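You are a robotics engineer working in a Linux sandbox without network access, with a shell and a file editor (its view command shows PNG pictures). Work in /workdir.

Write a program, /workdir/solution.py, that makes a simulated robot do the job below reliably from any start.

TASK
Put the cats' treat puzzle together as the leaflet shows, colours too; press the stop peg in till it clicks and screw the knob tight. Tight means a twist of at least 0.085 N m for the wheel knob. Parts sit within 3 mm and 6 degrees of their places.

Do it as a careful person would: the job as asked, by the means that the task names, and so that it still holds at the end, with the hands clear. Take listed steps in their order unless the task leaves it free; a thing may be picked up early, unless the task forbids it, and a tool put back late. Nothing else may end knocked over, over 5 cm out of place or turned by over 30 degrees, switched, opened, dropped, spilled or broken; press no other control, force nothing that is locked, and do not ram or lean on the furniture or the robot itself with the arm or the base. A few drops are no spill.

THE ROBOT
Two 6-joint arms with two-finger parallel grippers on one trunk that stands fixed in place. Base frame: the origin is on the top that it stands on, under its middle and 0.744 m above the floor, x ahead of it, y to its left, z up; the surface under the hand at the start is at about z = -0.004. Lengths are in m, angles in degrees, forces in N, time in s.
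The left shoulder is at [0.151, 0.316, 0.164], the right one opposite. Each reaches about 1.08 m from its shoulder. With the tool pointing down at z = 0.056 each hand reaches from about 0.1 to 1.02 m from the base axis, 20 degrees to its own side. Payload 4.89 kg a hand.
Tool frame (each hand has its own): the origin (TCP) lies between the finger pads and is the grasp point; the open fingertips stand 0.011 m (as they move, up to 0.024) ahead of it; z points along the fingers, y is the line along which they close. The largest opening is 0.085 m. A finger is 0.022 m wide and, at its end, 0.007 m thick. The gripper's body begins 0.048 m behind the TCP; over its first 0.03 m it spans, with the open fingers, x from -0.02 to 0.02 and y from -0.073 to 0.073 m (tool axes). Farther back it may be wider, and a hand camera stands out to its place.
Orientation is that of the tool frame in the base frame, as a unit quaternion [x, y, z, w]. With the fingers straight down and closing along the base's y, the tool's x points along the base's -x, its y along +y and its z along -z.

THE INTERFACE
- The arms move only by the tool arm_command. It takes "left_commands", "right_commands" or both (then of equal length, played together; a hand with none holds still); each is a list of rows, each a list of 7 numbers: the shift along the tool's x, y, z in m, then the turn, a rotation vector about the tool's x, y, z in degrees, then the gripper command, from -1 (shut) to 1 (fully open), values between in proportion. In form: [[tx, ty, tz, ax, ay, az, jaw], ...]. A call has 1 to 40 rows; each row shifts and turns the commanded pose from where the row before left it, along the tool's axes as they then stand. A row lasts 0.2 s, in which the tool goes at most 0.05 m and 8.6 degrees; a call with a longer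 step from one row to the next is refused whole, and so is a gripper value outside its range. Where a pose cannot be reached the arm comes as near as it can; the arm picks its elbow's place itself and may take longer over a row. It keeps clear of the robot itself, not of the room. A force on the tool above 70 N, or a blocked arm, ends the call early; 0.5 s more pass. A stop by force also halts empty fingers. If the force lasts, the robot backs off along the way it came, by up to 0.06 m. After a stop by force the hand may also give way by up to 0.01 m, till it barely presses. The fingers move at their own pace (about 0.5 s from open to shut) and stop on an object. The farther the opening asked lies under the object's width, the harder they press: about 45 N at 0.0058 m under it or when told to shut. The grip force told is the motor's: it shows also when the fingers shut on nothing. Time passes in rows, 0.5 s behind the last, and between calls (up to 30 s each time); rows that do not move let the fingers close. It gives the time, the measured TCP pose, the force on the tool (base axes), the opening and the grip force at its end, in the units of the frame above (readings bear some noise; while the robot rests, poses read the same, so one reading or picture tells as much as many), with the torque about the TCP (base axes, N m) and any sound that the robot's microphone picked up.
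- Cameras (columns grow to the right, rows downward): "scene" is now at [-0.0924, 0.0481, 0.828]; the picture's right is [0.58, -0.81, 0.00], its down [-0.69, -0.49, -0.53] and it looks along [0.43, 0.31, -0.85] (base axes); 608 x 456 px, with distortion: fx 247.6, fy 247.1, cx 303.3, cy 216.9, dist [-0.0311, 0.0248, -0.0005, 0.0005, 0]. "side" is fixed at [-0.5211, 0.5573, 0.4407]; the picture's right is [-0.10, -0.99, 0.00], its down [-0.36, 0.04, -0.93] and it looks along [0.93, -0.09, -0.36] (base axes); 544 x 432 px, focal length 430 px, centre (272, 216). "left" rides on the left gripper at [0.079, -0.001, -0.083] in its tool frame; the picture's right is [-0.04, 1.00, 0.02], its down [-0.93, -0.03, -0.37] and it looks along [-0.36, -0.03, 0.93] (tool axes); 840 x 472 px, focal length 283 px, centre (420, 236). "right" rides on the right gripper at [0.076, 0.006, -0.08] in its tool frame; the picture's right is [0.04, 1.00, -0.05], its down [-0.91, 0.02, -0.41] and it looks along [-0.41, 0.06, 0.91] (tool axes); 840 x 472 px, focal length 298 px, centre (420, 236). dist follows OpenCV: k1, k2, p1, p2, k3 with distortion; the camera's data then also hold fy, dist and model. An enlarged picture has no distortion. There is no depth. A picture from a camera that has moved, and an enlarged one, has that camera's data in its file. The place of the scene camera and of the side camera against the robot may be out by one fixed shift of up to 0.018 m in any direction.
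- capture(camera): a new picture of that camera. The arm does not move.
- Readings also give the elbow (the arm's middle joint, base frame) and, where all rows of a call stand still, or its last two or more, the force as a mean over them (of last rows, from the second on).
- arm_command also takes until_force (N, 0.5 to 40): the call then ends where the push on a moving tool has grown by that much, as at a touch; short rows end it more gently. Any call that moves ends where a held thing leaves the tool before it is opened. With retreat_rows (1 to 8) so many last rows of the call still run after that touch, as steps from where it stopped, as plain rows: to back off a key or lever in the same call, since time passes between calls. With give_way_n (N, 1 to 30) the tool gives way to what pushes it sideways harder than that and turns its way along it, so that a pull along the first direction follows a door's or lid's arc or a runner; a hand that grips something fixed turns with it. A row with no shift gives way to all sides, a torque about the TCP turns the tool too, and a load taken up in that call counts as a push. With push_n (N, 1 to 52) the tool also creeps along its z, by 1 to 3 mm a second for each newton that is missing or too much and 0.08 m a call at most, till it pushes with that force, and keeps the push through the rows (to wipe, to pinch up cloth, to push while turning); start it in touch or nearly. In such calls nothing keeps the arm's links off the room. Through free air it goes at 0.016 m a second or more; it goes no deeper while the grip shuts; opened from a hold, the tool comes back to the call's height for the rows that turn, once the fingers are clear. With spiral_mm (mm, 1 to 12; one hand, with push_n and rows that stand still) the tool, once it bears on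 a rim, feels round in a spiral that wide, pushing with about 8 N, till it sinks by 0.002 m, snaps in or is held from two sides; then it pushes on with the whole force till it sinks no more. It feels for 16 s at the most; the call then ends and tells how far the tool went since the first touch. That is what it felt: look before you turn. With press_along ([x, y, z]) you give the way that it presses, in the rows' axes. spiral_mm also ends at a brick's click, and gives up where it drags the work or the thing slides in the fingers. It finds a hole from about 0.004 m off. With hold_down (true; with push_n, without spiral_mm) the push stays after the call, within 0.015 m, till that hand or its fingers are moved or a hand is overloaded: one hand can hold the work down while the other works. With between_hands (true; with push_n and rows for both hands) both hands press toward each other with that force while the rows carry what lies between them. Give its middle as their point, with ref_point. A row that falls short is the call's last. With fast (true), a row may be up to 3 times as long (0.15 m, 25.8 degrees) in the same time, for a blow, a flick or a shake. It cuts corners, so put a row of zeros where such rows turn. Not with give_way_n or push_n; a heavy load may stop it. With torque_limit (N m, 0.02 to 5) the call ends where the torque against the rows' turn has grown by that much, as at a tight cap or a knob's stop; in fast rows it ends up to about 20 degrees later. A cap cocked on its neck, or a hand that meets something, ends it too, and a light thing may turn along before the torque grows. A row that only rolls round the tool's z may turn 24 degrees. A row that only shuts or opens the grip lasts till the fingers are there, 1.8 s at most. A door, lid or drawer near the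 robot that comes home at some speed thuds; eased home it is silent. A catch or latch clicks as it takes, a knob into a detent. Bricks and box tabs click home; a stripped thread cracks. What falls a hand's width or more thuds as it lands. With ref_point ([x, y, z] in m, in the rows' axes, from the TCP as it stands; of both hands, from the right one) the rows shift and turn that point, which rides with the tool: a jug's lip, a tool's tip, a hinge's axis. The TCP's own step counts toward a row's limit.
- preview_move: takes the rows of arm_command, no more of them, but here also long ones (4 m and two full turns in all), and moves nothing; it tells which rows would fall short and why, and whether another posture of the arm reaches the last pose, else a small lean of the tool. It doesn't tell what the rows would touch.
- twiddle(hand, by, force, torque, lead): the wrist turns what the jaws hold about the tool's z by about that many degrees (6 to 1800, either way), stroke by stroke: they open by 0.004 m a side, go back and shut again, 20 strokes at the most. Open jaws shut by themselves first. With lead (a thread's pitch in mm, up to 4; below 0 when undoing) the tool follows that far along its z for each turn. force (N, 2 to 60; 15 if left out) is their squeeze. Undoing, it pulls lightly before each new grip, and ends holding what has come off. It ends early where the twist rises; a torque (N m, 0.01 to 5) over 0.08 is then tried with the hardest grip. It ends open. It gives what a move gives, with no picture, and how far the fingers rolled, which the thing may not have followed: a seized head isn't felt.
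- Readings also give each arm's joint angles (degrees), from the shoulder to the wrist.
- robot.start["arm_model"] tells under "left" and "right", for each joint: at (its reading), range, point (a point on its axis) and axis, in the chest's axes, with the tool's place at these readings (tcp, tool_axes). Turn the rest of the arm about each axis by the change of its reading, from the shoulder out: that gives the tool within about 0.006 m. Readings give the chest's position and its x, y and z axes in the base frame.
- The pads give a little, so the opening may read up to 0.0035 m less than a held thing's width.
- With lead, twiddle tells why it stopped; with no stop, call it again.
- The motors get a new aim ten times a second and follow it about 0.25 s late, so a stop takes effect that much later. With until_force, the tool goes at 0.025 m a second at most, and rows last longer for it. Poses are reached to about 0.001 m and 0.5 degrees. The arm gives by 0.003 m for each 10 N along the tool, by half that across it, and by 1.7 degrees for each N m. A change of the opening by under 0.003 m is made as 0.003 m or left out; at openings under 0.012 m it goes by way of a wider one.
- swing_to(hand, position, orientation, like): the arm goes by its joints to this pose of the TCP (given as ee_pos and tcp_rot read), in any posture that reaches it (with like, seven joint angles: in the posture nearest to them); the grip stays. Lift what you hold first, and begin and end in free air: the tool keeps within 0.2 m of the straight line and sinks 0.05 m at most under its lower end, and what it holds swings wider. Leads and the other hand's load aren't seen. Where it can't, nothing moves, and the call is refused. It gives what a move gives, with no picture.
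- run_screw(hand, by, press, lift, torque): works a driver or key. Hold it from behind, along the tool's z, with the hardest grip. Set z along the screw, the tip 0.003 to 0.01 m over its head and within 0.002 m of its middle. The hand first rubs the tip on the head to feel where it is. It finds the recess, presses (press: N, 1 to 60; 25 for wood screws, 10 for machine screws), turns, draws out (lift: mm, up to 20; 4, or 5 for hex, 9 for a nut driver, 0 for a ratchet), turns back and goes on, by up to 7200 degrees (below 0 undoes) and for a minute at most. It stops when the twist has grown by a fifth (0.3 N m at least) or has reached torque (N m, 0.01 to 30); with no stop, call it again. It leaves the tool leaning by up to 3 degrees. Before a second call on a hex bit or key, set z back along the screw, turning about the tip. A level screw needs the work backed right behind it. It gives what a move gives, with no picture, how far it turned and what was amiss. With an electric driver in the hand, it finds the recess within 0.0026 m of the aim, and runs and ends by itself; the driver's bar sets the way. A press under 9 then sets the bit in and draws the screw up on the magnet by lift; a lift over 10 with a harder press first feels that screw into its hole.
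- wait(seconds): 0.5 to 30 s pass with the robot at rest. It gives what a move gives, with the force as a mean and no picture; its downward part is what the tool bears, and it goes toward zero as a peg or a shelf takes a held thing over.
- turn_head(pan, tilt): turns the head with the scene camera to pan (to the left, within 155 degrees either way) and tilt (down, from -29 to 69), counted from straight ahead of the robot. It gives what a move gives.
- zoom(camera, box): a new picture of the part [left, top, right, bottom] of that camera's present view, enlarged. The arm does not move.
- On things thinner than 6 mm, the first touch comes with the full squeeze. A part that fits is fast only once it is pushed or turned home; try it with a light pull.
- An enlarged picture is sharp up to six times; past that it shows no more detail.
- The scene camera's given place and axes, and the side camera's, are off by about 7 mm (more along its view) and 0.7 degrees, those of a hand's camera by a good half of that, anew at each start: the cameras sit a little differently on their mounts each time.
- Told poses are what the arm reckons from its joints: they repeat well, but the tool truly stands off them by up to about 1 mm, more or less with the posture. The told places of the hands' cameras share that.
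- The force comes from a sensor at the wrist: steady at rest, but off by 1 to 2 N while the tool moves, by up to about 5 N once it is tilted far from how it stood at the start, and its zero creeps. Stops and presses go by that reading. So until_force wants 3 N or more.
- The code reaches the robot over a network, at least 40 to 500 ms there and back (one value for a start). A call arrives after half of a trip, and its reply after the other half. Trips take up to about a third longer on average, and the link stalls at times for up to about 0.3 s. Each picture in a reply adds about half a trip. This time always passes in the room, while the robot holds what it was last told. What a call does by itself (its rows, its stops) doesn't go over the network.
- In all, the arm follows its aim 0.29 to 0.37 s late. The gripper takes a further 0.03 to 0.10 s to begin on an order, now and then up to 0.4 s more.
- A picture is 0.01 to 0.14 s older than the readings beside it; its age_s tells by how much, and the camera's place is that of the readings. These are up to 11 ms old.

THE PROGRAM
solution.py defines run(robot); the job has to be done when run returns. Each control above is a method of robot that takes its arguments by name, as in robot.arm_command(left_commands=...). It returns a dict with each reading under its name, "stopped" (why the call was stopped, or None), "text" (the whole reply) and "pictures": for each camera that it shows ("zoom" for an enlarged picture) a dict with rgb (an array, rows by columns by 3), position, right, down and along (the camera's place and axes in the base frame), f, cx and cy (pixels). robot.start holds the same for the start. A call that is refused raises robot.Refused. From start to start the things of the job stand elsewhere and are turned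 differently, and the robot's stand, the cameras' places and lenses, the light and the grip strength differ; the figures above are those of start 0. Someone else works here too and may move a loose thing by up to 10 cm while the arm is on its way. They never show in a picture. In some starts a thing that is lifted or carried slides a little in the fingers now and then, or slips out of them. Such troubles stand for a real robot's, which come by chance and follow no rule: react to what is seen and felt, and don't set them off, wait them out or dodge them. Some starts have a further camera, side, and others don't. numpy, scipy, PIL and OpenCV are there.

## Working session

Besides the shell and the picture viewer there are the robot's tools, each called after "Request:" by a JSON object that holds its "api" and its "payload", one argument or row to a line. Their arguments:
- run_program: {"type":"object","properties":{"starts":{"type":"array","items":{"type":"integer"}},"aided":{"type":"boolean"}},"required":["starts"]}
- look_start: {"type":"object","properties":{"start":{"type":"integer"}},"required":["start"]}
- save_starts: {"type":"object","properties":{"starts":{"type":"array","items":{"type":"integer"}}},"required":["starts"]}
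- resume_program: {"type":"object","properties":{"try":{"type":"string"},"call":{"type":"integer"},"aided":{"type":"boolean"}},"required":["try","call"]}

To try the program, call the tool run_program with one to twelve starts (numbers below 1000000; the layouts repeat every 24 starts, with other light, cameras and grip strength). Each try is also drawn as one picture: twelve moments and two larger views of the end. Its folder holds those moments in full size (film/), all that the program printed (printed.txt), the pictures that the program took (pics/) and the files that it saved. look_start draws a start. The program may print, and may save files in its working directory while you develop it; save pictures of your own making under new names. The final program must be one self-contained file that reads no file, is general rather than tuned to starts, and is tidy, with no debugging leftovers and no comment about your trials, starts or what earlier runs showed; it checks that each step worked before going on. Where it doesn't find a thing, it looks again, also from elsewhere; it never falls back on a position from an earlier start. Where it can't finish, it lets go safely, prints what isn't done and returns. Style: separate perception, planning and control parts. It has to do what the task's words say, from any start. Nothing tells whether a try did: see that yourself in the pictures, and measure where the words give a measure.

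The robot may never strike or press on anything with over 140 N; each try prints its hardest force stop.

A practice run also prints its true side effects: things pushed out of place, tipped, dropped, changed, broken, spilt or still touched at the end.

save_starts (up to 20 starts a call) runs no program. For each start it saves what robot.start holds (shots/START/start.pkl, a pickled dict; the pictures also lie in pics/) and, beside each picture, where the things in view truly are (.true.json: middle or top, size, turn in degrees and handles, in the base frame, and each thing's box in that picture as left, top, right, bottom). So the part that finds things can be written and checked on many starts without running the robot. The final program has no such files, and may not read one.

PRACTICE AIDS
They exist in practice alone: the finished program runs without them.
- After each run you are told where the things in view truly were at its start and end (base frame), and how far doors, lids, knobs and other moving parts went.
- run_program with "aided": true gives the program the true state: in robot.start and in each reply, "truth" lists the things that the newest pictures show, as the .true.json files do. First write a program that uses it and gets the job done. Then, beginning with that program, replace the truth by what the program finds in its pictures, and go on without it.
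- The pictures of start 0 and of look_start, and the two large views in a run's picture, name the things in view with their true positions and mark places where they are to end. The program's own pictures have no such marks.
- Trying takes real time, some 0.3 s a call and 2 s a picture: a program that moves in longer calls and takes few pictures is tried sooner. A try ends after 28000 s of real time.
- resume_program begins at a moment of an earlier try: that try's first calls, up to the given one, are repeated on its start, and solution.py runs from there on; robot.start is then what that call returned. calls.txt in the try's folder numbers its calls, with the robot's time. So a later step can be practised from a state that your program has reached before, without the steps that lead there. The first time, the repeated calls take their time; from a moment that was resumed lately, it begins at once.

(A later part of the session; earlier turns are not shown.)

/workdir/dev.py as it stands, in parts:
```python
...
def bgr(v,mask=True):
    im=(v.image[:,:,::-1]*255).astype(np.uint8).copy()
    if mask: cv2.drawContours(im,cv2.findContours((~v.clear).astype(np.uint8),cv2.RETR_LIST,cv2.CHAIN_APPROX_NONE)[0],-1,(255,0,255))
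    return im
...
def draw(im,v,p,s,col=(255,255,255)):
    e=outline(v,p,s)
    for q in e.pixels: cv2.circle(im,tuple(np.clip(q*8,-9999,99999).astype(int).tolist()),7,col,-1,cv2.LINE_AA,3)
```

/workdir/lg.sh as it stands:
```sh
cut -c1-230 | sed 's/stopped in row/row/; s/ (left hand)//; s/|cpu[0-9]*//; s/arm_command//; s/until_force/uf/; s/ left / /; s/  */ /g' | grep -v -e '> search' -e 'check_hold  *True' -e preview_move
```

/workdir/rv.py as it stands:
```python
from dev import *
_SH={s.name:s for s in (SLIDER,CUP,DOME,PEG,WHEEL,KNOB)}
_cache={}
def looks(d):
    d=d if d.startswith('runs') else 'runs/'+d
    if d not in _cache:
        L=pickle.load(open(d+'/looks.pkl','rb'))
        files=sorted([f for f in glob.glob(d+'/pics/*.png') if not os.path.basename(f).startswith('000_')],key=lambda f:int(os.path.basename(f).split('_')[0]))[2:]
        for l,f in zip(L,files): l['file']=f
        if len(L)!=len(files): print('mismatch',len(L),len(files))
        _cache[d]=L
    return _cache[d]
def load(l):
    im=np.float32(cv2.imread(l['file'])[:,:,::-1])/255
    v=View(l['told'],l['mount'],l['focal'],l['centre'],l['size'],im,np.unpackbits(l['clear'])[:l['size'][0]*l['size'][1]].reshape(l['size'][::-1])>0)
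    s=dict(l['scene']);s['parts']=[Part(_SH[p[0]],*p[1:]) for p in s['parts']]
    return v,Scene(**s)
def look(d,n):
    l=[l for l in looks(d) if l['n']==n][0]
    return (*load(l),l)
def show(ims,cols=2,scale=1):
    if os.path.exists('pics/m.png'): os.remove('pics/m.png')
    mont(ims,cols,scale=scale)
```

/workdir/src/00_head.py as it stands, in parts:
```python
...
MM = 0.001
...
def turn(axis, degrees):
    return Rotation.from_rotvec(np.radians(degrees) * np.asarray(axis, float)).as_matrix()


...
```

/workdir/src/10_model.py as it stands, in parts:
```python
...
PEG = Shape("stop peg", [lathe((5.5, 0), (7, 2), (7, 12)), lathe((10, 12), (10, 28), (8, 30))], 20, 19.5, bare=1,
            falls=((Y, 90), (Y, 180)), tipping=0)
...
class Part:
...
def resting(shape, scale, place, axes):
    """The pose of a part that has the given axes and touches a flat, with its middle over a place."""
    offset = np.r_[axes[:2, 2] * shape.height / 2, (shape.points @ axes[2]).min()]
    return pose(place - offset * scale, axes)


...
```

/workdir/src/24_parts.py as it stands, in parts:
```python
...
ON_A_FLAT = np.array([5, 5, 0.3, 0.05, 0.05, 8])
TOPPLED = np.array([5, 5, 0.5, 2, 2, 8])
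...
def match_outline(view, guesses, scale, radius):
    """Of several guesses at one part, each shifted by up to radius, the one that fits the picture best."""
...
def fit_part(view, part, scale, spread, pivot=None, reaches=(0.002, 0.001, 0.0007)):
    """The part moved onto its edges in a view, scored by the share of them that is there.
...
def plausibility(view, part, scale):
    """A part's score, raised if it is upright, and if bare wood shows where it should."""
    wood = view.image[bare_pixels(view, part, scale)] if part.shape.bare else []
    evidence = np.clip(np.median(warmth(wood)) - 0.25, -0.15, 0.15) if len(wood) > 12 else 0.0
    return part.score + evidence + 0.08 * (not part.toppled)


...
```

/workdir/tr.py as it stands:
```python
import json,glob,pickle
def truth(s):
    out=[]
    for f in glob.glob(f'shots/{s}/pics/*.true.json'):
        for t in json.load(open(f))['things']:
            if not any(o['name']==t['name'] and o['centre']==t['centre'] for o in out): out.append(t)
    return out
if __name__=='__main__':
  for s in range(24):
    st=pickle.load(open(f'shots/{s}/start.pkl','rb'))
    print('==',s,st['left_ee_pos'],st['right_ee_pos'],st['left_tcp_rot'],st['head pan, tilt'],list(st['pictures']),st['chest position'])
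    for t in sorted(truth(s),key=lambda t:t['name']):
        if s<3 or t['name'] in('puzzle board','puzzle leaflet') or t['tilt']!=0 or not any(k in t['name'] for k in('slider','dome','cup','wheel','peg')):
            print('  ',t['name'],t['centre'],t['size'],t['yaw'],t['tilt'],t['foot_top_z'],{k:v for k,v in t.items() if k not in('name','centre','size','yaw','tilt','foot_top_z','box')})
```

```bash
cd /workdir && cat src/60_control.py src/61_camera.py src/63_rig.py; cat dev.py; cat ed.py
```

```text
# ======================================================================================
# Control
# ======================================================================================

ARM_GIVE = 0.0003    # m for each N along the tool


class Link:
    """The robot, together with its newest readings."""

    def __init__(self, robot):
        self.robot, self.readings = robot, dict(robot.start)
        self.clicks = 0

    def call(self, name, **arguments):
        try:
            reply = getattr(self.robot, name)(**arguments)
        except self.robot.Refused as refusal:
            raise Setback(f"{name} was refused: {refusal}") from refusal
        self.readings.update(reply)
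        self.clicks += bool(re.search(r"heard:.*(snap|click)", reply["text"]))
        return reply


class Arm:
    """Moves one arm and reads its sensors."""

    def __init__(self, link, name):
        self.link, self.name = link, name
        chest = np.array(link.readings["chest position"])
        self.body = Body(Kinematics(link.readings["arm_model"][name], chest))
        self.asked_opening = WIDE_OPEN

    def _reading(self, what):
        return np.array(self.link.readings[f"{self.name}_{what}"], float)

    @property
    def tool(self):
        return pose(self._reading("ee_pos"), Rotation.from_quat(self._reading("tcp_rot")).as_matrix())

    @property
    def angles(self):
        return np.delete(self._reading("joint angles"), 2)

    @property
    def opening(self):
        return float(self._reading("opening"))

    @property
    def squeezing(self):
        return self._reading("grip_force") > 3

    @property
    def force(self):
        return self._reading("force")

    def _rows(self, poses):
        jaw = float(np.clip(2 * self.asked_opening / WIDE_OPEN - 1, -1, 1))
        steps = [inverse(a) @ b for a, b in zip([self.tool] + poses, poses)]
        return [[*step[:3, 3].tolist(), *Rotation.from_matrix(step[:3, :3]).as_rotvec(degrees=True).tolist(), jaw]
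                for step in steps]

    def command(self, poses, **guards):
        return self.link.call("arm_command", **{f"{self.name}_commands": self._rows(poses)}, **guards)

    def can_follow(self, poses, then=()):
        """Asks the robot whether it would get along these poses without meeting itself."""
        stride = -(-len(poses) // (40 - len(then)))
        rows = self._rows(poses[::-1][::stride][::-1] + list(then))
        return "fall short" not in self.link.call("preview_move", **{f"{self.name}_commands": rows})["text"]

    def follow(self, poses):
        """Goes along poses through free air."""
        for first in range(0, len(poses), 36):
            stretch = poses[first:first + 36]
            reply = self.command(straight(self.tool, stretch[0], 0.048, 8.4) + stretch[1:])
            distance, angle = gap(self.tool, stretch[-1])
            if reply["stopped"] or distance > 0.008 or angle > 3:
                raise Setback(f"the {self.name} arm stopped short: {reply['stopped']}")

    def settle(self, goal):
        """Goes straight and slowly to a pose close by, and corrects what is left over."""
        for _ in range(3):
            if self.command(straight(self.tool, goal, 0.005, 2.0), until_force=8)["stopped"]:
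                raise Setback(f"the {self.name} hand was stopped: {self.link.readings['stopped']}")
            distance, angle = gap(self.tool, goal)
            if distance < 0.0008 and angle < 0.6:
                return
        if distance > 0.002 or angle > 1.5:
            raise Setback(f"the {self.name} hand does not get to its place")

    def feel(self, goal, force, step=0.001):
        """Creeps toward a pose until it meets a force; tells whether it met one."""
        step = max(step, gap(self.tool, goal)[0] / 39)
        return bool(self.command(straight(self.tool, goal, step, 2.0), until_force=force)["stopped"])

    def ease(self):
        """Takes back as much of a downward push as the arm has given under it."""
        if self.force[2] > 3:
            self.command(straight(self.tool, shifted(self.tool, Z * self.force[2] * ARM_GIVE), 0.003))

    def set_jaws(self, opening):
        self.asked_opening = opening
        self.command([self.tool] * 2)

    def twiddle(self, degrees, torque, pitch):
        reply = self.link.call("twiddle", hand=self.name, by=degrees, torque=torque,
                               lead=float(np.sign(degrees) * pitch))
        self.asked_opening = self.opening
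        return reply


def finger_solids(opening):
    """Convex pieces, in the tool frame, that make up what a hand camera sees of its own fingers."""
    tip, half = fingertip(opening), opening / 2
    outlines = [(0.011, [(half, tip), (half + 0.008, tip), (half, tip - 0.038), (half + 0.008, tip - 0.038)]),
                (0.010, [(half + 0.007, tip - 0.004), (half + 0.016, tip - 0.022), (half + 0.017, tip - 0.040),
                         (half + 0.001, tip - 0.040)]),
                (0.015, [(half + 0.001, tip - 0.038), (half + 0.018, tip - 0.036), (half + 0.033, tip - 0.048),
                         (half + 0.030, tip - 0.060), (half + 0.001, tip - 0.050)]),
                (0.020, [(half + 0.001, tip - 0.041), (half + 0.008, tip - 0.037), (half + 0.015, tip - 0.043),
                         (0.006, -0.078), (0.021, -0.078)]),
                (0.015, [(half + 0.018, tip - 0.046), (half + 0.033, tip - 0.048), (0.072, -0.090),
                         (0.046, -0.090)])]
    return [np.array([(x, side * y, z) for x in (-width, width) for y, z in outline])
            for width, outline in outlines for side in (-1, 1)]


def rod_solids(a, b, radius):
    stops = np.linspace(a, b, int(np.linalg.norm(np.subtract(b, a)) / 0.08) + 2)
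    return [np.vstack([p + radius * BALL, q + radius * BALL]) for p, q in zip(stops, stops[1:])]


def camera_frame(picture):
    axes = np.stack([picture["right"], picture["down"], picture["along"]], 1)
    return pose(picture["position"], Rotation.from_matrix(axes).as_matrix())


class HandCamera:
    """Takes pictures with one hand's camera and knows where the robot hides the view."""

    def __init__(self, arm, other):
        self.arm, self.other = arm, other
        picture = arm.link.call("capture", camera=arm.name)["pictures"][arm.name]
        self.on_tool = inverse(arm.tool) @ camera_frame(picture)
        self.mount, self.calibrated = np.eye(4), False
        self.lens = self._lens(picture)

    @staticmethod
    def _lens(picture):
        return picture["f"], np.array([picture["cx"], picture["cy"]]) - 0.5, picture["rgb"].shape[1::-1]

    def _robot_solids(self, tool, opening):
        body = self.arm.body
        rods = MAST + body.rods(body.kinematics.solve(tool))[:6] + self.other.body.rods(self.other.angles)
        solids = [solid for a, b, radius in rods for solid in rod_solids(a, b, radius)]
        solids += [apply(frame, np.sign(BALL) * half) for frame, half in (body.plate, self.other.body.plate)]
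        doubt = (0.001 if self.calibrated else 0.004) * np.vstack([np.eye(3), -np.eye(3)])
        return solids + [apply(tool, (solid[:, None] + doubt).reshape(-1, 3)) for solid in finger_solids(opening)]

    def foresee(self, tool, opening):
        """The view, without its image, that the camera would have at a tool pose."""
        return View(tool @ self.on_tool, self.mount, *self.lens).hiding(self._robot_solids(tool, opening))

    def look(self, at=None):
        """A new picture; if points are given, one enlarged about them."""
        arm = self.arm
        if at is None:
            picture = arm.link.call("capture", camera=arm.name)["pictures"][arm.name]
        else:
            whole = View(arm.tool @ self.on_tool, self.mount, *self.lens)
            pixels = whole.project(at)
            low = np.clip(pixels.min(0), 0, np.subtract(whole.size, 80))
            high = np.clip(pixels.max(0), low + 80, whole.size)
            picture = arm.link.call("zoom", camera=arm.name, box=np.r_[low, high].astype(int).tolist())
            picture = picture["pictures"]["zoom"]
        view = View(camera_frame(picture), self.mount, *self._lens(picture), np.float32(picture["rgb"]) / 255)
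        return view.hiding(self._robot_solids(arm.tool, arm.opening))


class Rig:
    """Both arms and their cameras in the scene; takes the hands from place to place."""

    def __init__(self, robot):
        self.link, self.scene = Link(robot), Scene()
        self.left, self.right = Arm(self.link, "left"), Arm(self.link, "right")
        self.cameras = {arm: HandCamera(arm, self.other(arm)) for arm in (self.left, self.right)}

    def other(self, arm):
        return self.right if arm is self.left else self.left

    def parking(self, arm):
        space = Space(self.scene, arm.body, self.other(arm).body)
        return space.tucked(45, 0.55) if arm is self.right else space.tucked(5, 0.46)

    def space(self, arm, without=None):
        """The room that an arm has to work in once the other one is parked."""
        other = self.other(arm)
        return Space(self.scene, arm.body, other.body, other.body.kinematics.solve(self.parking(other)), without)

    def way_to(self, arm, goal, then=(), held=None):
        """A free way to goal from which the arm can also go on through further poses, or None."""
        other, scale = self.other(arm), self.scene.scale
        load = held and load_spheres(inverse(arm.tool) @ held.frame, held.shape, scale)
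        space = Space(self.scene, arm.body, other.body, other.angles, held)
        ways = space.routes(arm.tool, goal, max(arm.opening, arm.asked_opening), load)
        return next((way for way in itertools.islice(ways, 2 if then else 6) if arm.can_follow(way, then)), None)

    def travel(self, arm, goal, held=None):
        way = self.way_to(arm, goal, held=held)
        if way is None:
            raise Setback(f"the {arm.name} arm finds no free way")
        arm.follow(way)

    def park(self, arm):
        if gap(arm.tool, self.parking(arm))[0] > 0.01:
            self.travel(arm, self.parking(arm))


import glob,pickle,json,sys
for _f in sorted(glob.glob('/workdir/src/*.py')): exec(compile(open(_f).read(),_f,'exec'))
exec(open('/workdir/aid.py').read())
from tr import truth
np.set_printoptions(precision=3,suppress=True,linewidth=160)
def start(s): return pickle.load(open(f'/workdir/shots/{s}/start.pkl','rb'))
import ut,os
from mont import mont
class FakeLink:
    def __init__(s,st): s.readings=dict(st);s.pic=None
    def call(s,name,camera=None,box=None): return {'pictures':{camera:s.pic,'zoom':s.pic}}
def dataset(d):
    """views of an x_data run: returns (true scene, camera, [(tag, view, readings)])"""
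    meta=pickle.load(open(d+'/meta.pkl','rb'))
    files=[f[:-4] for f in sorted(glob.glob(d+'/pics/*.png')) if '000_' not in os.path.basename(f)]
    link=FakeLink(start(0));L=Arm(link,'left');R=Arm(link,'right');out=[];things={}
    for (tag,rd),f in zip(meta,files):
        if tag=='skip': continue
        link.readings.update(rd);link.pic=ut.load(f)
        for t in rd['truth']: things[t['name'],tuple(t['centre'])]=t
        if tag=='first': cam=HandCamera(L,R)
        out.append((tag,cam.look(),rd))
    for t in truth(int(d.split('start')[-1])%24):
        if t['name']=='puzzle leaflet' and not any(k[0]==t['name'] for k in things): things[t['name'],0]=t
    return true_scene(list(things.values())),cam,out
def bgr(v,mask=True):
    im=(v.image[:,:,::-1]*255).astype(np.uint8).copy()
    if mask: cv2.drawContours(im,cv2.findContours((~v.clear).astype(np.uint8),cv2.RETR_LIST,cv2.CHAIN_APPROX_NONE)[0],-1,(255,0,255))
    return im
def calset(d):
    sc,cam,V=dataset(d)
    m,b,s=pickle.load(open(d+'/cal.pkl','rb'));cam.mount[:]=m
    return sc,cam,V,b,s
def draw(im,v,p,s,col=(255,255,255)):
    e=outline(v,p,s)
    for q in e.pixels: cv2.circle(im,tuple(np.clip(q*8,-9999,99999).astype(int).tolist()),7,col,-1,cv2.LINE_AA,3)
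def sub(f,a,b,n=1):
    import glob
    f=f if '.' in f else glob.glob(f'src/{f}*')[0]
    t=open(f).read(); assert t.count(a)>=1,(f,a); open(f,'w').write(t.replace(a,b,n))

def between(f,a,b,new):
    import glob
    f=glob.glob(f'src/{f}*')[0];t=open(f).read();i=t.index(a);j=t.index(b,i) if b else len(t)
    open(f,'w').write(t[:i]+new+t[j:])
```

```bash
cd /workdir && ls runs | tail -12; grep -n -A25 'complete green wheel' runs/018_start0/log.txt | sh lg.sh | head -50; echo ------; grep -n -A45 'complete black stop peg' runs/018_start8/log.txt | sh lg.sh | head -60
```

```text
015_start3
016_start0
016_start3
016_start4
016_start5
017_start3
018_start0
018_start5
018_start6
018_start7
018_start8
018_start9
179:[320|406s] > complete green wheel
181-[320|406s] > take green wheel
182-[322|408s] approach green wheel tilt 0
183-[323|408s] inspect green wheel True err [ 0.03 -0.03 0.21] yaw -0.8 tilt 0/0.0 sc 0.82
184-[328|414s] inspect green wheel True err [0.18 0.11 0.29] yaw 30.0 tilt 0/0.0 sc 0.89
185-[328|414s] !! SETBACK the green wheel has moved
186-[329|416s] > take green wheel
187-[331|418s] approach green wheel tilt 0
188-[332|418s] inspect green wheel True err [ 0.02 -0.14 0.18] yaw -0.6 tilt 0/0.1 sc 0.83
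189-[332|418s] !! SETBACK the green wheel has moved
190-[332|418s] > take green wheel
191-[334|420s] approach green wheel tilt 0
192-[335|420s] inspect green wheel True err [ 0.08 -0.06 0.03] yaw -0.9 tilt 0/0.1 sc 0.82
193-[338|424s] inspect green wheel True err [ 0.03 -0.22 0.23] yaw 37.6 tilt 0/0.1 sc 0.92
194-[338|424s] !! SETBACK the green wheel has moved
195-[339|426s] > take green wheel
196-[341|427s] approach green wheel tilt 15
197-[342|427s] inspect green wheel True err [ 0.16 -0.22 0.24] yaw -1.2 tilt 0/0.1 sc 0.79
198-[342|427s] !! SETBACK the green wheel has moved
199-[342|427s] !! SETBACK the green wheel could not be fitted
200-[344|431s] end
------
65:[164|273s] > complete black stop peg
67-[164|273s] > take black stop peg
68-[166|277s] approach black stop peg tilt 0
69-[167|277s] inspect black stop peg True err [ 0.49 -0.15 0.06] yaw 0.0 tilt 0/0.0 sc 0.89
70-[170|281s] inspect black stop peg False err [61.69 8.05 0.06] yaw 0.0 tilt 0/0.0 sc 0.00
71-[170|281s] !! SETBACK the black stop peg is not where it was
73-[175|286s] identify True black stop peg [0.13 0.15 0.02] err [ 1.95 -1.74 0.13] yaw 0.0 tilt 0/178.1 sc 0.73
74-[176|286s] identify False black stop peg [-0.14 -0.11 -0.01] err [-272.73 -258.13 0.13] yaw 0.0 tilt 0/0.0 sc 0.46
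75-[176|286s] scan [0.14 0.18 0.28] missing []
76-[176|286s] > take black stop peg
77-[178|293s] approach black stop peg tilt 45
78-[179|293s] inspect black stop peg True err [-0.91 4.32 0.55] yaw 0.0 tilt 0/175.5 sc 0.76
79-[179|293s] !! SETBACK the black stop peg has moved
80-[179|293s] > take black stop peg
81-[181|295s] approach black stop peg tilt 45
82-[182|295s] inspect black stop peg True err [-0.2 4.03 0.99] yaw 0.0 tilt 0/172.5 sc 0.80
83-[185|300s] inspect black stop peg True err [ 2.16 -0.26 0.92] yaw 0.0 tilt 0/174.0 sc 0.65
84-[185|300s] !! SETBACK the black stop peg has moved
85-[186|302s] > take black stop peg
86-[188|305s] approach black stop peg tilt 45
87-[189|305s] inspect black stop peg True err [-2.43 3.06 1.19] yaw 0.0 tilt 0/173.8 sc 0.84
88-[189|305s] !! SETBACK the black stop peg has moved
89-[189|305s] !! SETBACK the black stop peg could not be fitted
90-[191|310s] end
```

```bash
cd /workdir && python3 - <<'E'
from rv import *
ims=[]
for d,n in (('018_start0',323),('018_start0',328),('018_start8',175),('018_start8',179),('018_start8',185),('018_start8',189)):
    v,sc,l=look(d,n); ims.append(cv2.resize(bgr(v),(480,400)))
show(ims,3)
E
```

```text
(no output)
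```

View /workdir/pics/m.png

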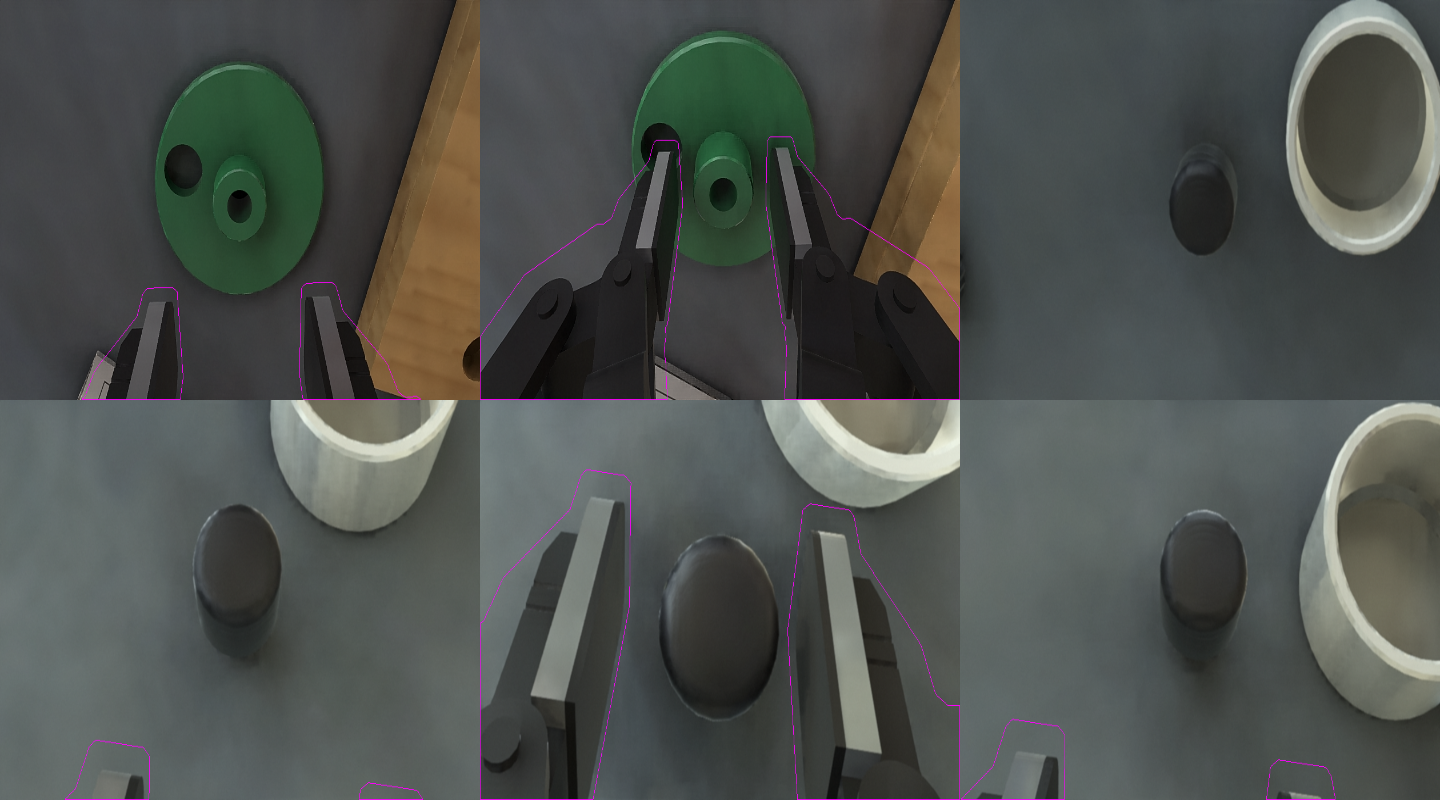

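```bash
cd /workdir && cat src/20_view.py && python3 - <<'E'
from rv import *
ims=[]
for n in (167,175,179,185,189):
    v,sc,l=look('018_start8',n)
    t=[t for t in l['truth'] if 'peg' in t['name']][0]
    s=sc.scale
    im=bgr(v)
    for ang,col in ((0,(0,255,0)),(180,(0,0,255))):
        g=Part(PEG,'black',resting(PEG,s,np.r_[t['centre'][:2],sc.table],turn(Y,ang)))
        m=match_outline(v,[g],s,0.012)
        f=fit_part(v,m,s,TOPPLED if g.toppled else ON_A_FLAT)
        f0=fit_part(v,g,s,TOPPLED if g.toppled else ON_A_FLAT)
        print(n,ang,'match',(m.position-g.position)/MM,round(m.score,2),'fit',(f.position-g.position)/MM,round(f.score,2),'pl',round(plausibility(v,f,s),2),'from truth',round(f0.score,2))
        draw(im,v,f,s,col)
    ims.append(cv2.resize(im,(480,400)))
show(ims,3)
E
```

```text
# ======================================================================================
# Perception: pictures and edges
# ======================================================================================

BALL = unit(np.array([p for p in itertools.product((-1, 0, 1), repeat=3) if any(p)], float)) * 1.08
HUES = {"red": (0.98, -0.2), "yellow": (0.2, -0.98), "blue": (-0.7, 0.7), "green": (-0.87, -0.5)}


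@dataclass(eq=False)
class View:
    """A pinhole picture. The camera's frame has x to the right, y down and z along the view."""
    told: np.ndarray                 # where the robot says the camera was
    mount: np.ndarray                # how the camera truly sits against that; shared by a camera's views
    focal: float
    centre: np.ndarray
    size: tuple
    image: np.ndarray = None         # RGB, from 0 to 1
    clear: np.ndarray = None         # 0 where the robot itself is in the picture
    memory: dict = field(default_factory=dict, init=False)

    @property
    def frame(self):
        return self.told @ self.mount

    @property
    def position(self):
        return self.frame[:3, 3]

    def project(self, points):
        local = apply(inverse(self.frame), points)
        return self.centre + self.focal * local[..., :2] / np.maximum(local[..., 2:], 0.004)

    def on_level(self, pixels, z):
        """Where the rays through pixels meet the level z."""
        flat = (np.asarray(pixels, float) - self.centre) / self.focal
        rays = np.concatenate([flat, np.ones_like(flat[..., :1])], -1) @ self.frame[:3, :3].T
        return self.position + rays * (z - self.position[2]) / np.minimum(rays[..., 2:], -1e-3)

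    def pixel_size(self, points):
        return np.maximum((points - self.position) @ self.frame[:3, 2], 0.004) / self.focal

    def cover(self, solids, grow=0):
        """Mask of the pixels that convex solids cover."""
        mask = np.zeros(self.size[::-1], np.uint8)
        for solid in solids:
            if ((solid - self.position) @ self.frame[:3, 2]).max() > 0.02:
                outline = cv2.convexHull(np.clip(self.project(solid) * 8, -1e5, 1e5).astype(np.int32))
                cv2.fillConvexPoly(mask, outline, 1, shift=3)
        return cv2.dilate(mask, disc(grow)) > 0

    def hiding(self, solids, grow=2):
        """The same view, with what lies behind the solids counted as unseen."""
        clear = ~self.cover(solids, grow)
        return replace(self, clear=clear if self.clear is None else self.clear & clear)

    def shows(self, pixels):
        return sample(self.clear.astype(np.float32), pixels) > 0.99

    def as_plan(self, plane, half, pace):
        """The picture redrawn as a plan of a plane, to half (m) from its origin, at pace (m) a pixel."""
        count = int(half / pace)
        ticks = np.arange(-count, count + 1) * pace
        pixels = self.project(apply(plane, ticks[None, :, None] * X - ticks[:, None, None] * Y))
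        from_afar = plane @ pose(Z * 1000, np.diag([1, -1, -1]))
        return View(from_afar, np.eye(4), 1000 / pace, np.array([count, count]), (len(ticks),) * 2,
                    sample(blur(self.image, 0.6), np.clip(pixels, 0, np.subtract(self.size, 1))), self.shows(pixels))

    def slopes(self, name, measure, sigma):
        """Which way a measure of colour rises at each pixel; nearly unit vectors at clear edges."""
        sigma = 1.3 ** round(np.log(sigma) / np.log(1.3))
        if (name, sigma) not in self.memory:
            rise = np.dstack(np.gradient(measure(blur(self.image, sigma)))[::-1]) * np.float32(2.5 * sigma)
            rise /= np.linalg.norm(rise, axis=-1, keepdims=True) + 0.12
            self.memory[name, sigma] = rise * self.clear[..., None]
        return self.memory[name, sigma]


def disc(radius):
    return cv2.getStructuringElement(cv2.MORPH_ELLIPSE, (2 * int(radius) + 1,) * 2)


def blur(image, sigma):
    return cv2.GaussianBlur(np.float32(image), (0, 0), sigma)


def blur_within(image, mask, sigma):
    return blur(image * mask, sigma) / np.maximum(blur(mask, sigma), 1e-3)


def peaks_of(scores, spacing, count, least=0.0):
    """Indices of the highest local maxima of an array."""
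    places = np.argwhere((scores == ndimage.maximum_filter(scores, spacing)) & (scores > least))
    return places[np.argsort(-scores[tuple(places.T)])[:count]]


def sample(image, pixels):
    """Values of an image at an array of pixel places; 0 outside of it."""
    flat = np.clip(np.reshape(pixels, (-1, 2)), -9, 9999).astype(np.float32)
    padded = np.vstack([flat, np.zeros((1024 - len(flat) % 1024, 2), np.float32)]).reshape(-1, 1024, 2)
    values = cv2.remap(image, padded, None, cv2.INTER_LINEAR).reshape(-1, *image.shape[2:])
    return values[:len(flat)].reshape(np.shape(pixels)[:-1] + image.shape[2:])


def brightness(rgb):
    return np.log(rgb.mean(-1) + 0.03)


def darkness(rgb):
    return -brightness(rgb)


def whiteness(rgb):
    return np.log(rgb.min(-1) + 0.03)


def chroma(rgb):
    """Colour without brightness: how much redder, and how much bluer, than green."""
    return np.log((rgb[..., ::2] + 0.03) / (rgb[..., 1:2] + 0.03))


def warmth(rgb):
    return np.log((rgb[..., 0] + 0.03) / (rgb[..., 2] + 0.03))


def hue_of(colours):
    """The name of the hue that most of some colours have, or None if they are grey."""
    tint = np.median(chroma(colours), axis=0)
    return max(HUES, key=lambda name: tint @ HUES[name]) if np.linalg.norm(tint) > 0.3 else None


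@dataclass
class Edges:
    """Points on a model's edges (in mm) with where, and facing which way, a view shows them."""
    view: View
    points: np.ndarray
    pixels: np.ndarray
    normals: np.ndarray

    def __len__(self):
        return len(self.points)

    def only(self, keep):
        return Edges(self.view, self.points[keep], self.pixels[keep], self.normals[keep])

    def snapped(self, inside, reach):
        """The edges, each moved by up to reach pixels to the step at which inside(colour) falls off."""
        if not len(self):
            return self
        pace = max(0.5, reach / 14)
        span = int(np.ceil(reach / pace))
        steps = np.arange(-span - 5, span + 6) * pace
        sideways = self.normals[:, None, None, ::-1] * [1, -1] * (np.arange(-2, 3) * pace * 1.5)[:, None]
        places = self.pixels[:, None, None] + self.normals[:, None, None] * steps[:, None, None] + sideways
        colours = ndimage.gaussian_filter1d(sample(self.view.image, places).mean(2), 1.0, axis=1)
        level = inside(colours)
        fall = level[:, :-8] - level[:, 8:]
        change = np.linalg.norm(colours[:, 5:-3] - colours[:, 3:-5], axis=-1)
        strength = np.sqrt(change) * np.clip(fall, 0, 0.4) * np.exp(-0.5 * (steps[4:-4] / reach) ** 2)
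        peaks = (change[:, 1:-1] >= change[:, :-2]) & (change[:, 1:-1] > change[:, 2:])
        rows, best = np.arange(len(self)), (strength[:, 1:-1] * peaks).argmax(1) + 1
        before, at, after = change[rows, best - 1], change[rows, best], change[rows, best + 1]
        offset = steps[best + 4] + pace * np.clip((after - before) / (2 * (2 * at - before - after) + 1e-9), -1, 1)
        moved = Edges(self.view, self.points, self.pixels + self.normals * offset[:, None], self.normals)
        return moved.only(peaks[rows, best - 1] & (fall[rows, best] > 0.07) & self.view.shows(moved.pixels))

    def misfit(self, frame, scale):
        """By how many pixels the model, put at frame, misses each edge."""
        return ((self.view.project(apply(frame, self.points * scale)) - self.pixels) * self.normals).sum(-1)


def softened(errors, width):
    """Errors in units of width, with large ones shrunk so that they do not sway a fit."""
    return np.sign(errors) * np.sqrt(np.log1p((errors / width) ** 2))


167 0 match [ 0.8 -0.8  0. ] 0.55 fit [ 0.483 -0.145 -0.052] 0.89 pl 0.94 from truth 0.89
167 180 match [ 4. -4.  0.] 0.68 fit [ 5.022 -4.083  0.316] 0.72 pl 0.57 from truth 0.34
175 0 match [ 1.6 -1.6  0. ] 0.39 fit [ 1.639 -1.458 -0.014] 0.35 pl 0.43 from truth 0.66
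175 180 match [ 2.4 -2.4  0. ] 0.51 fit [ 1.57  -1.293 -0.035] 0.72 pl 0.57 from truth 0.7
179 0 match [ 1.6 -0.8  0. ] 0.59 fit [ 0.856 -0.069 -0.049] 0.88 pl 0.96 from truth 0.87
179 180 match [-0.8  4.   0. ] 0.65 fit [-0.636  5.007  0.389] 0.68 pl 0.53 from truth 0.38
185 0 match [0. 0. 0.] 0.45 fit [ 0.599 -0.253 -0.16 ] 0.96 pl 1.04 from truth 0.96
185 180 match [ 2.4 -0.8  0. ] 0.49 fit [ 2.268 -0.291 -0.134] 0.64 pl 0.49 from truth 0.59
189 0 match [1.6 0.  0. ] 0.63 fit [ 0.924  0.342 -0.073] 0.86 pl 0.94 from truth 0.87
189 180 match [-2.4  2.4  0. ] 0.67 fit [-3.124  4.016  0.422] 0.76 pl 0.61 from truth 0.32
```

View /workdir/pics/m.png

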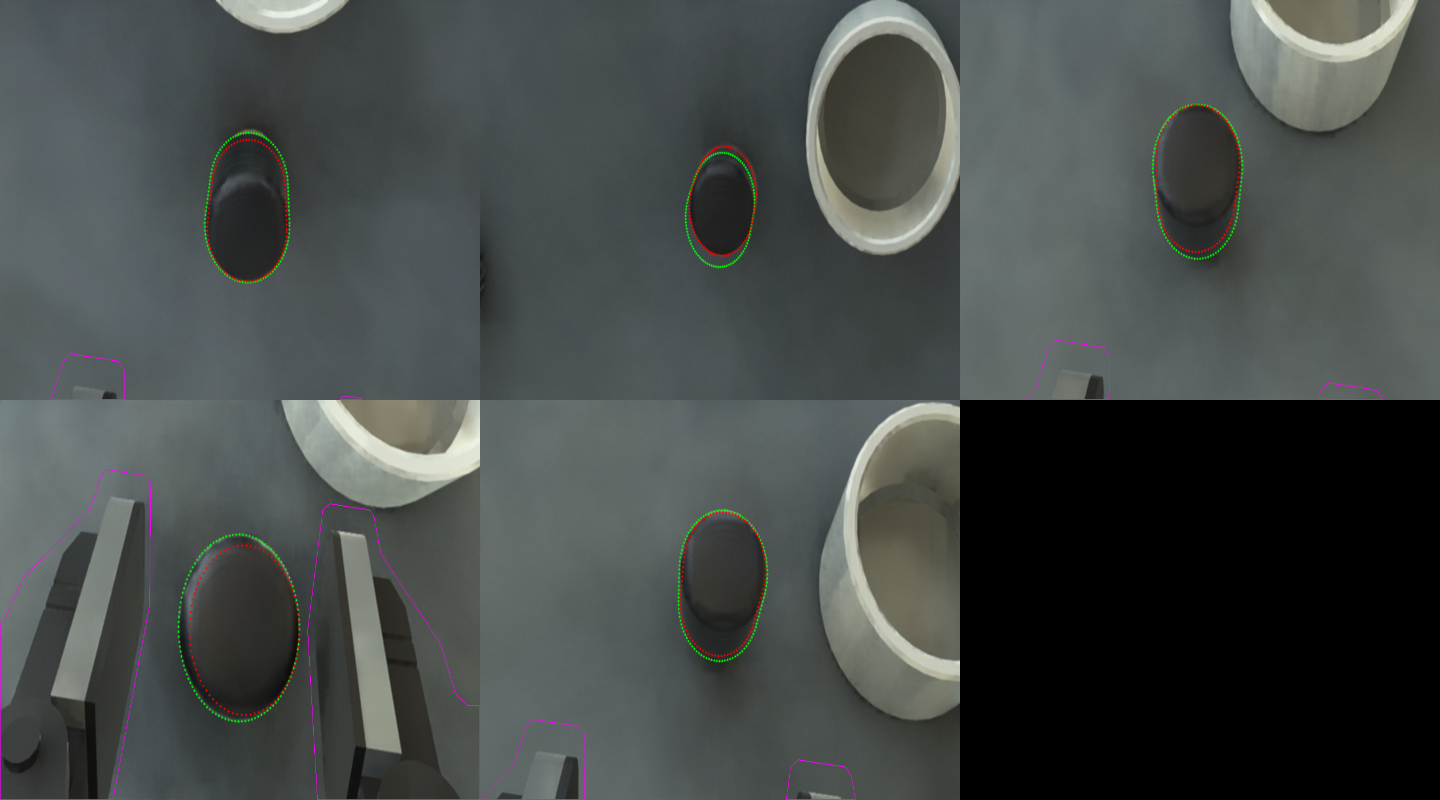

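```bash
cd /workdir && sh lg.sh < runs/018_start7/log.txt | sed -n '1,52p'; echo ...; sh lg.sh < runs/018_start7/log.txt | tail -48 | head -24
```

```text
[2|0s] > get_bearings 
[38|57s] agreement [0.93 0.84 0.8 0.89 0.89 0.8 0.88 0.93 0.82 0.91]
[38|57s] calibrate True scale 0.9621 err [ 0.73 -0.77] 0.3 z -0.8
[44|72s] read_leaflet (['blue', 'yellow', 'red'], ['red', 'blue', 'yellow'])
[54|77s] identify True black knob [ 0.09 0.05 -0. ] err [ 49.31 264.44 -1.65] yaw 0.0 tilt 0/0.0 sc 0.67
[55|77s] identify False black knob [ 0.33 0.55 -0. ] err [282.7 756.59 -1.66] yaw 0.0 tilt 0/0.0 sc 0.41
[56|77s] identify False black knob [ 0.41 0.56 -0. ] err [365.94 773.23 -1.65] yaw 0.0 tilt 0/0.0 sc 0.23
[57|77s] identify False black knob [ 0.34 0.39 -0. ] err [295.2 597.34 -1.65] yaw 0.0 tilt 0/0.0 sc 0.19
[57|77s] scan [0.28 0.29 0.28] missing ['blue slider', 'steel cup', 'black stop peg']
[62|85s] identify False black stop peg [ 0.42 0.57 -0. ] not in truth sc 0.31
[62|85s] scan [0.5 0.44 0.28] missing ['steel cup', 'black stop peg']
[68|91s] identify False black stop peg [ 0.33 0.42 -0. ] err [420.44 444.8 -1.39] yaw 0.0 tilt 0/0.0 sc 0.21
[69|91s] identify False black stop peg [-0.11 -0.1 -0. ] err [-19.08 -79.96 -1.39] yaw 0.0 tilt 0/0.0 sc 0.55
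[69|91s] scan [0.05 0.16 0.28] missing ['steel cup', 'black stop peg']
[72|96s] scan [ 0.2 -0.1 0.18] missing ['steel cup', 'black stop peg']
[76|102s] identify False black stop peg [ 0.32 0.55 -0. ] not in truth sc 0.27
[77|102s] identify False black stop peg [ 0.53 0.55 -0. ] not in truth sc 0.42
[78|102s] identify False black stop peg [ 0.42 0.57 -0. ] not in truth sc 0.38
[79|102s] identify False black stop peg [ 0.44 0.49 -0. ] not in truth sc 0.13
[79|102s] scan [0.47 0.59 0.28] missing ['steel cup', 'black stop peg']
[83|113s] scan [0.72 0.29 0.25] missing ['steel cup', 'black stop peg']
[89|128s] identify False black stop peg [-0.15 -0.04 -0. ] not in truth sc 0.32
[90|128s] identify False black stop peg [ 0.1 0.07 -0. ] not in truth sc 0.34
[90|128s] scan [-0.03 0.18 0.28] missing ['steel cup', 'black stop peg']
[97|140s] identify False black stop peg [-0.01 -0.06 -0. ] err [ 82.65 -41.24 -1.4 ] yaw 0.0 tilt 0/0.0 sc 0.55
[97|140s] scan [-0.27 0.12 0.28] missing ['steel cup']
[101|150s] scan [0.39 0.72 0.28] missing ['steel cup']
[105|158s] identify False steel cup [ 0.09 0.07 -0. ] err [-0.19 -0.8 -0.9 ] yaw 0.0 tilt 0/0.0 sc 0.93
[105|158s] scan [ 0.2 -0.1 0.18] missing ['steel cup']
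[105|158s] > complete blue slider
[105|158s] > take blue slider
[108|168s] approach blue slider tilt 0
[109|168s] inspect blue slider True err [ 0.91 -0.01 -1.7 ] yaw 0.2 tilt 0/0.0 sc 0.99
[112|172s] inspect blue slider True err [ 0.73 -0.04 -1.47] yaw 0.0 tilt 0/0.0 sc 0.98
[115|176s] > insert blue slider
[118|181s] in hand: expected err [ 0.48 -0.35 -1.37] yaw 0.2 tilt 0/0.2 sc 0.95 | fit err [ 0.17 -0.44 -1.42] yaw 0.3 tilt 0/0.2 sc 0.98 True
[119|181s] track_board moved 0.6 err [ 0.14 -0.87] 0.4 z -0.8
[122|185s] lower short -0.3
[124|188s] > slide_home blue slider
[126|193s] approach blue slider tilt 0
[127|193s] track_board moved 0.5 err [ 0.56 -1.2 ] 0.3 z -0.8
[128|193s] inspect blue slider True err [-0.1 -0.57 -1.77] yaw 0.4 tilt 0/0.0 sc 1.00
[138|225s] !! SETBACK the hand does not get to its place
[139|227s] > slide_home blue slider
[141|234s] approach blue slider tilt 0
[142|234s] track_board moved 0.9 err [ 0.79 -0.28] 0.2 z -0.8
[143|234s] inspect blue slider False err [61.38 85.73 -1.48] yaw 0.2 tilt 0/0.0 sc 0.48
[143|234s] !! SETBACK the blue slider is not in the track
[149|237s] identify False blue slider [0.21 0.26 0.02] err [ 7.51 -5.16 -1.73] yaw -0.1 tilt 0/0.0 sc 0.60
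[149|237s] scan [0.28 0.29 0.28] missing ['steel cup']
[149|237s] > slide_home blue slider
[153|243s] approach blue slider tilt 15
...
[352|552s] inspect steel cup True err [-0.42 -0.03 -0.09] yaw 0.0 tilt 0/0.0 sc 0.89
[356|557s] > insert steel cup
[359|562s] in hand: expected err [ 0.67 -0.67 -0.49] yaw 0.0 tilt 0/0.3 sc 0.88 | fit err [ 0.19 -0.25 -0.4 ] yaw 0.0 tilt 0/0.6 sc 0.96 True
[360|562s] track_board moved 0.4 err [0.67 0.03] -0.0 z -0.8
[362|568s] {'uf': 4} [0.3174, 0.2657, 0.0529] F [-1.1, -1.0, 1.1] open 0.0439 ['row 16: FORCE']
[362|568s] lower short 0.8
[365|571s] track_board moved 0.4 err [ 0.83 -0.29] -0.0 z -0.8
[366|571s] inspect steel cup True err [ 0.77 -0.2 -0.28] yaw 0.0 tilt 0/0.0 sc 0.98
[366|571s] check_seat steel cup off [0.11 0.64 0.45] 0.0
[366|571s] > complete steel cup
[369|574s] scan [0.28 0.29 0.28] missing ['steel cup']
[372|578s] scan [0.5 0.44 0.28] missing ['steel cup']
[376|584s] scan [0.05 0.16 0.28] missing ['steel cup']
[380|591s] scan [0.14 0.18 0.28] missing ['steel cup']
[384|604s] scan [0.72 0.29 0.25] missing ['steel cup']
[387|614s] scan [0.39 0.72 0.28] missing ['steel cup']
[390|622s] scan [ 0.21 -0.1 0.18] missing ['steel cup']
[393|630s] scan [-0.27 0.12 0.28] missing ['steel cup']
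[393|630s] !! SETBACK no steel cup is to be seen
[396|636s] scan [0.28 0.29 0.28] missing ['steel cup']
[399|641s] scan [0.5 0.44 0.28] missing ['steel cup']
[403|647s] scan [0.05 0.16 0.28] missing ['steel cup']
[407|654s] scan [0.14 0.18 0.28] missing ['steel cup']
[411|668s] scan [0.72 0.29 0.25] missing ['steel cup']
```

```bash
cd /workdir && grep -B9 -A8 SETBACK runs/018_start9/log.txt | sh lg.sh
```

```text
[209|292s] inspect steel cup True err [-0.9 0.04 0.19] yaw 0.0 tilt 0/0.0 sc 0.88
[212|296s] > insert steel cup
[215|298s] in hand: expected err [-1.16 -0.02 0.59] yaw 0.0 tilt 0/0.5 sc 0.94 | fit err [-1.13 0.26 0.55] yaw 0.0 tilt 0/0.4 sc 0.93 True
[216|298s] track_board moved 1.1 err [-0.34 -0.5 ] 0.1 z -0.0
[218|302s] {'uf': 4} [0.5523, 0.387, 0.0584] F [-0.1, 0.4, 0.6] open 0.0441 ['row 9: FORCE']
[219|304s] {'uf': 4} [0.5523, 0.387, 0.0584] F [0.2, 0.5, 0.7] open 0.0441 ['row 4: FORCE']
[220|305s] {'uf': 7} [0.5523, 0.3868, 0.058] F [0.1, 1.3, 0.1] open 0.0441 ['row 4: FORCE']
[220|305s] lower short 8.2
[220|305s] !! SETBACK the steel cup does not go in
[221|308s] > set_aside 
[224|310s] in hand: expected err [-1.12 -0.04 0.05] yaw 0.0 tilt 0/0.4 sc 0.94 | fit err [-1.21 -0.12 0.19] yaw 0.0 tilt 0/0.7 sc 0.95 True
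[227|317s] {'uf': 3.0} [0.5699, 0.4793, 0.0371] F [1.2, 0.8, 0.8] open 0.0441 ['row 22: FORCE']
[230|320s] inspect steel cup True err [-1.16 0.48 0.04] yaw 0.0 tilt 0/0.0 sc 0.99
[230|320s] > take steel cup
[232|322s] approach steel cup tilt 0
[233|322s] inspect steel cup True err [-1.06 0.27 0.21] yaw 0.0 tilt 0/0.0 sc 0.98
--
[350|462s] > complete green wheel
[350|462s] > take green wheel
[352|466s] approach green wheel tilt 0
[353|466s] inspect green wheel True err [-0.02 0.37 -0.11] yaw 0.8 tilt 0/0.0 sc 0.81
[357|471s] inspect green wheel True err [ 0.09 0.47 -0.15] yaw 1.2 tilt 0/0.0 sc 0.83
[360|474s] > insert green wheel
[363|478s] in hand: expected err [-0.79 0.33 -3.65] yaw 2.0 tilt 0/0.1 sc 0.83 | fit err [-0.73 0.17 -0.26] yaw 0.3 tilt 0/0.1 sc 0.85 False
[363|478s] check_hold False grip 58.9 err [-0.73 0.17 -0.26] yaw 0.3 tilt 0/0.1 sc 0.83 open -1.4
[363|478s] !! SETBACK the green wheel slid in the fingers
[363|478s] > set_aside 
[366|480s] in hand: expected err [ 0.15 0.65 -0.06] yaw 1.1 tilt 0/0.5 sc 0.83 | fit err [-0.01 0.65 -0.12] yaw 0.9 tilt 0/0.3 sc 0.84 True
[370|482s] in hand: expected err [-0.85 -0.04 -0.42] yaw 0.9 tilt 0/0.4 sc 0.83 | fit err [-0.63 0.14 -0.46] yaw 0.8 tilt 0/0.2 sc 0.85 True
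[374|484s] in hand: expected err [-0.43 1.17 -0.06] yaw 1.0 tilt 0/0.3 sc 0.83 | fit err [-0.53 1.07 0.17] yaw 1.0 tilt 0/0.3 sc 0.83 True
[378|486s] in hand: expected err [-0.14 0.86 0.27] yaw 1.1 tilt 0/0.0 sc 0.83 | fit err [0.04 0.91 0.39] yaw 0.8 tilt 0/0.1 sc 0.82 True
```

```bash
cd /workdir && sed -n '127,140p' runs/018_start7/calls.txt | cut -c1-260; python3 - <<'E'
from rv import *
ims=[]
L=looks('018_start7')
print([(l['n'],l['by'][-1]) for l in L if 44<l['n']<60 or 100<l['n']<106])
for n in (47,104):
    v,sc,l=look('018_start7',n); ims.append(cv2.resize(bgr(v),(720,404)))
for n in (54,105):
    v,sc,l=look('018_start7',n); ims.append(cv2.resize(bgr(v),(720,404)))
show(ims,2)
E
```

```text
127 193.0 s capture
128 193.3 s zoom
129 194.7 s arm_command
130 196.9 s arm_command
131 198.3 s arm_command
132 202.7 s arm_command
133 207.0 s arm_command
134 213.4 s arm_command
135 222.0 s arm_command
136 223.0 s arm_command
137 224.0 s arm_command
138 225.0 s arm_command
139 226.7 s arm_command
140 226.9 s preview_move
[(47, 'scan'), (48, 'close_up'), (49, 'close_up'), (50, 'close_up'), (51, 'close_up'), (52, 'close_up'), (53, 'close_up'), (54, 'close_up'), (55, 'close_up'), (56, 'close_up'), (57, 'close_up'), (101, 'scan'), (104, 'scan'), (105, 'close_up')]
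```

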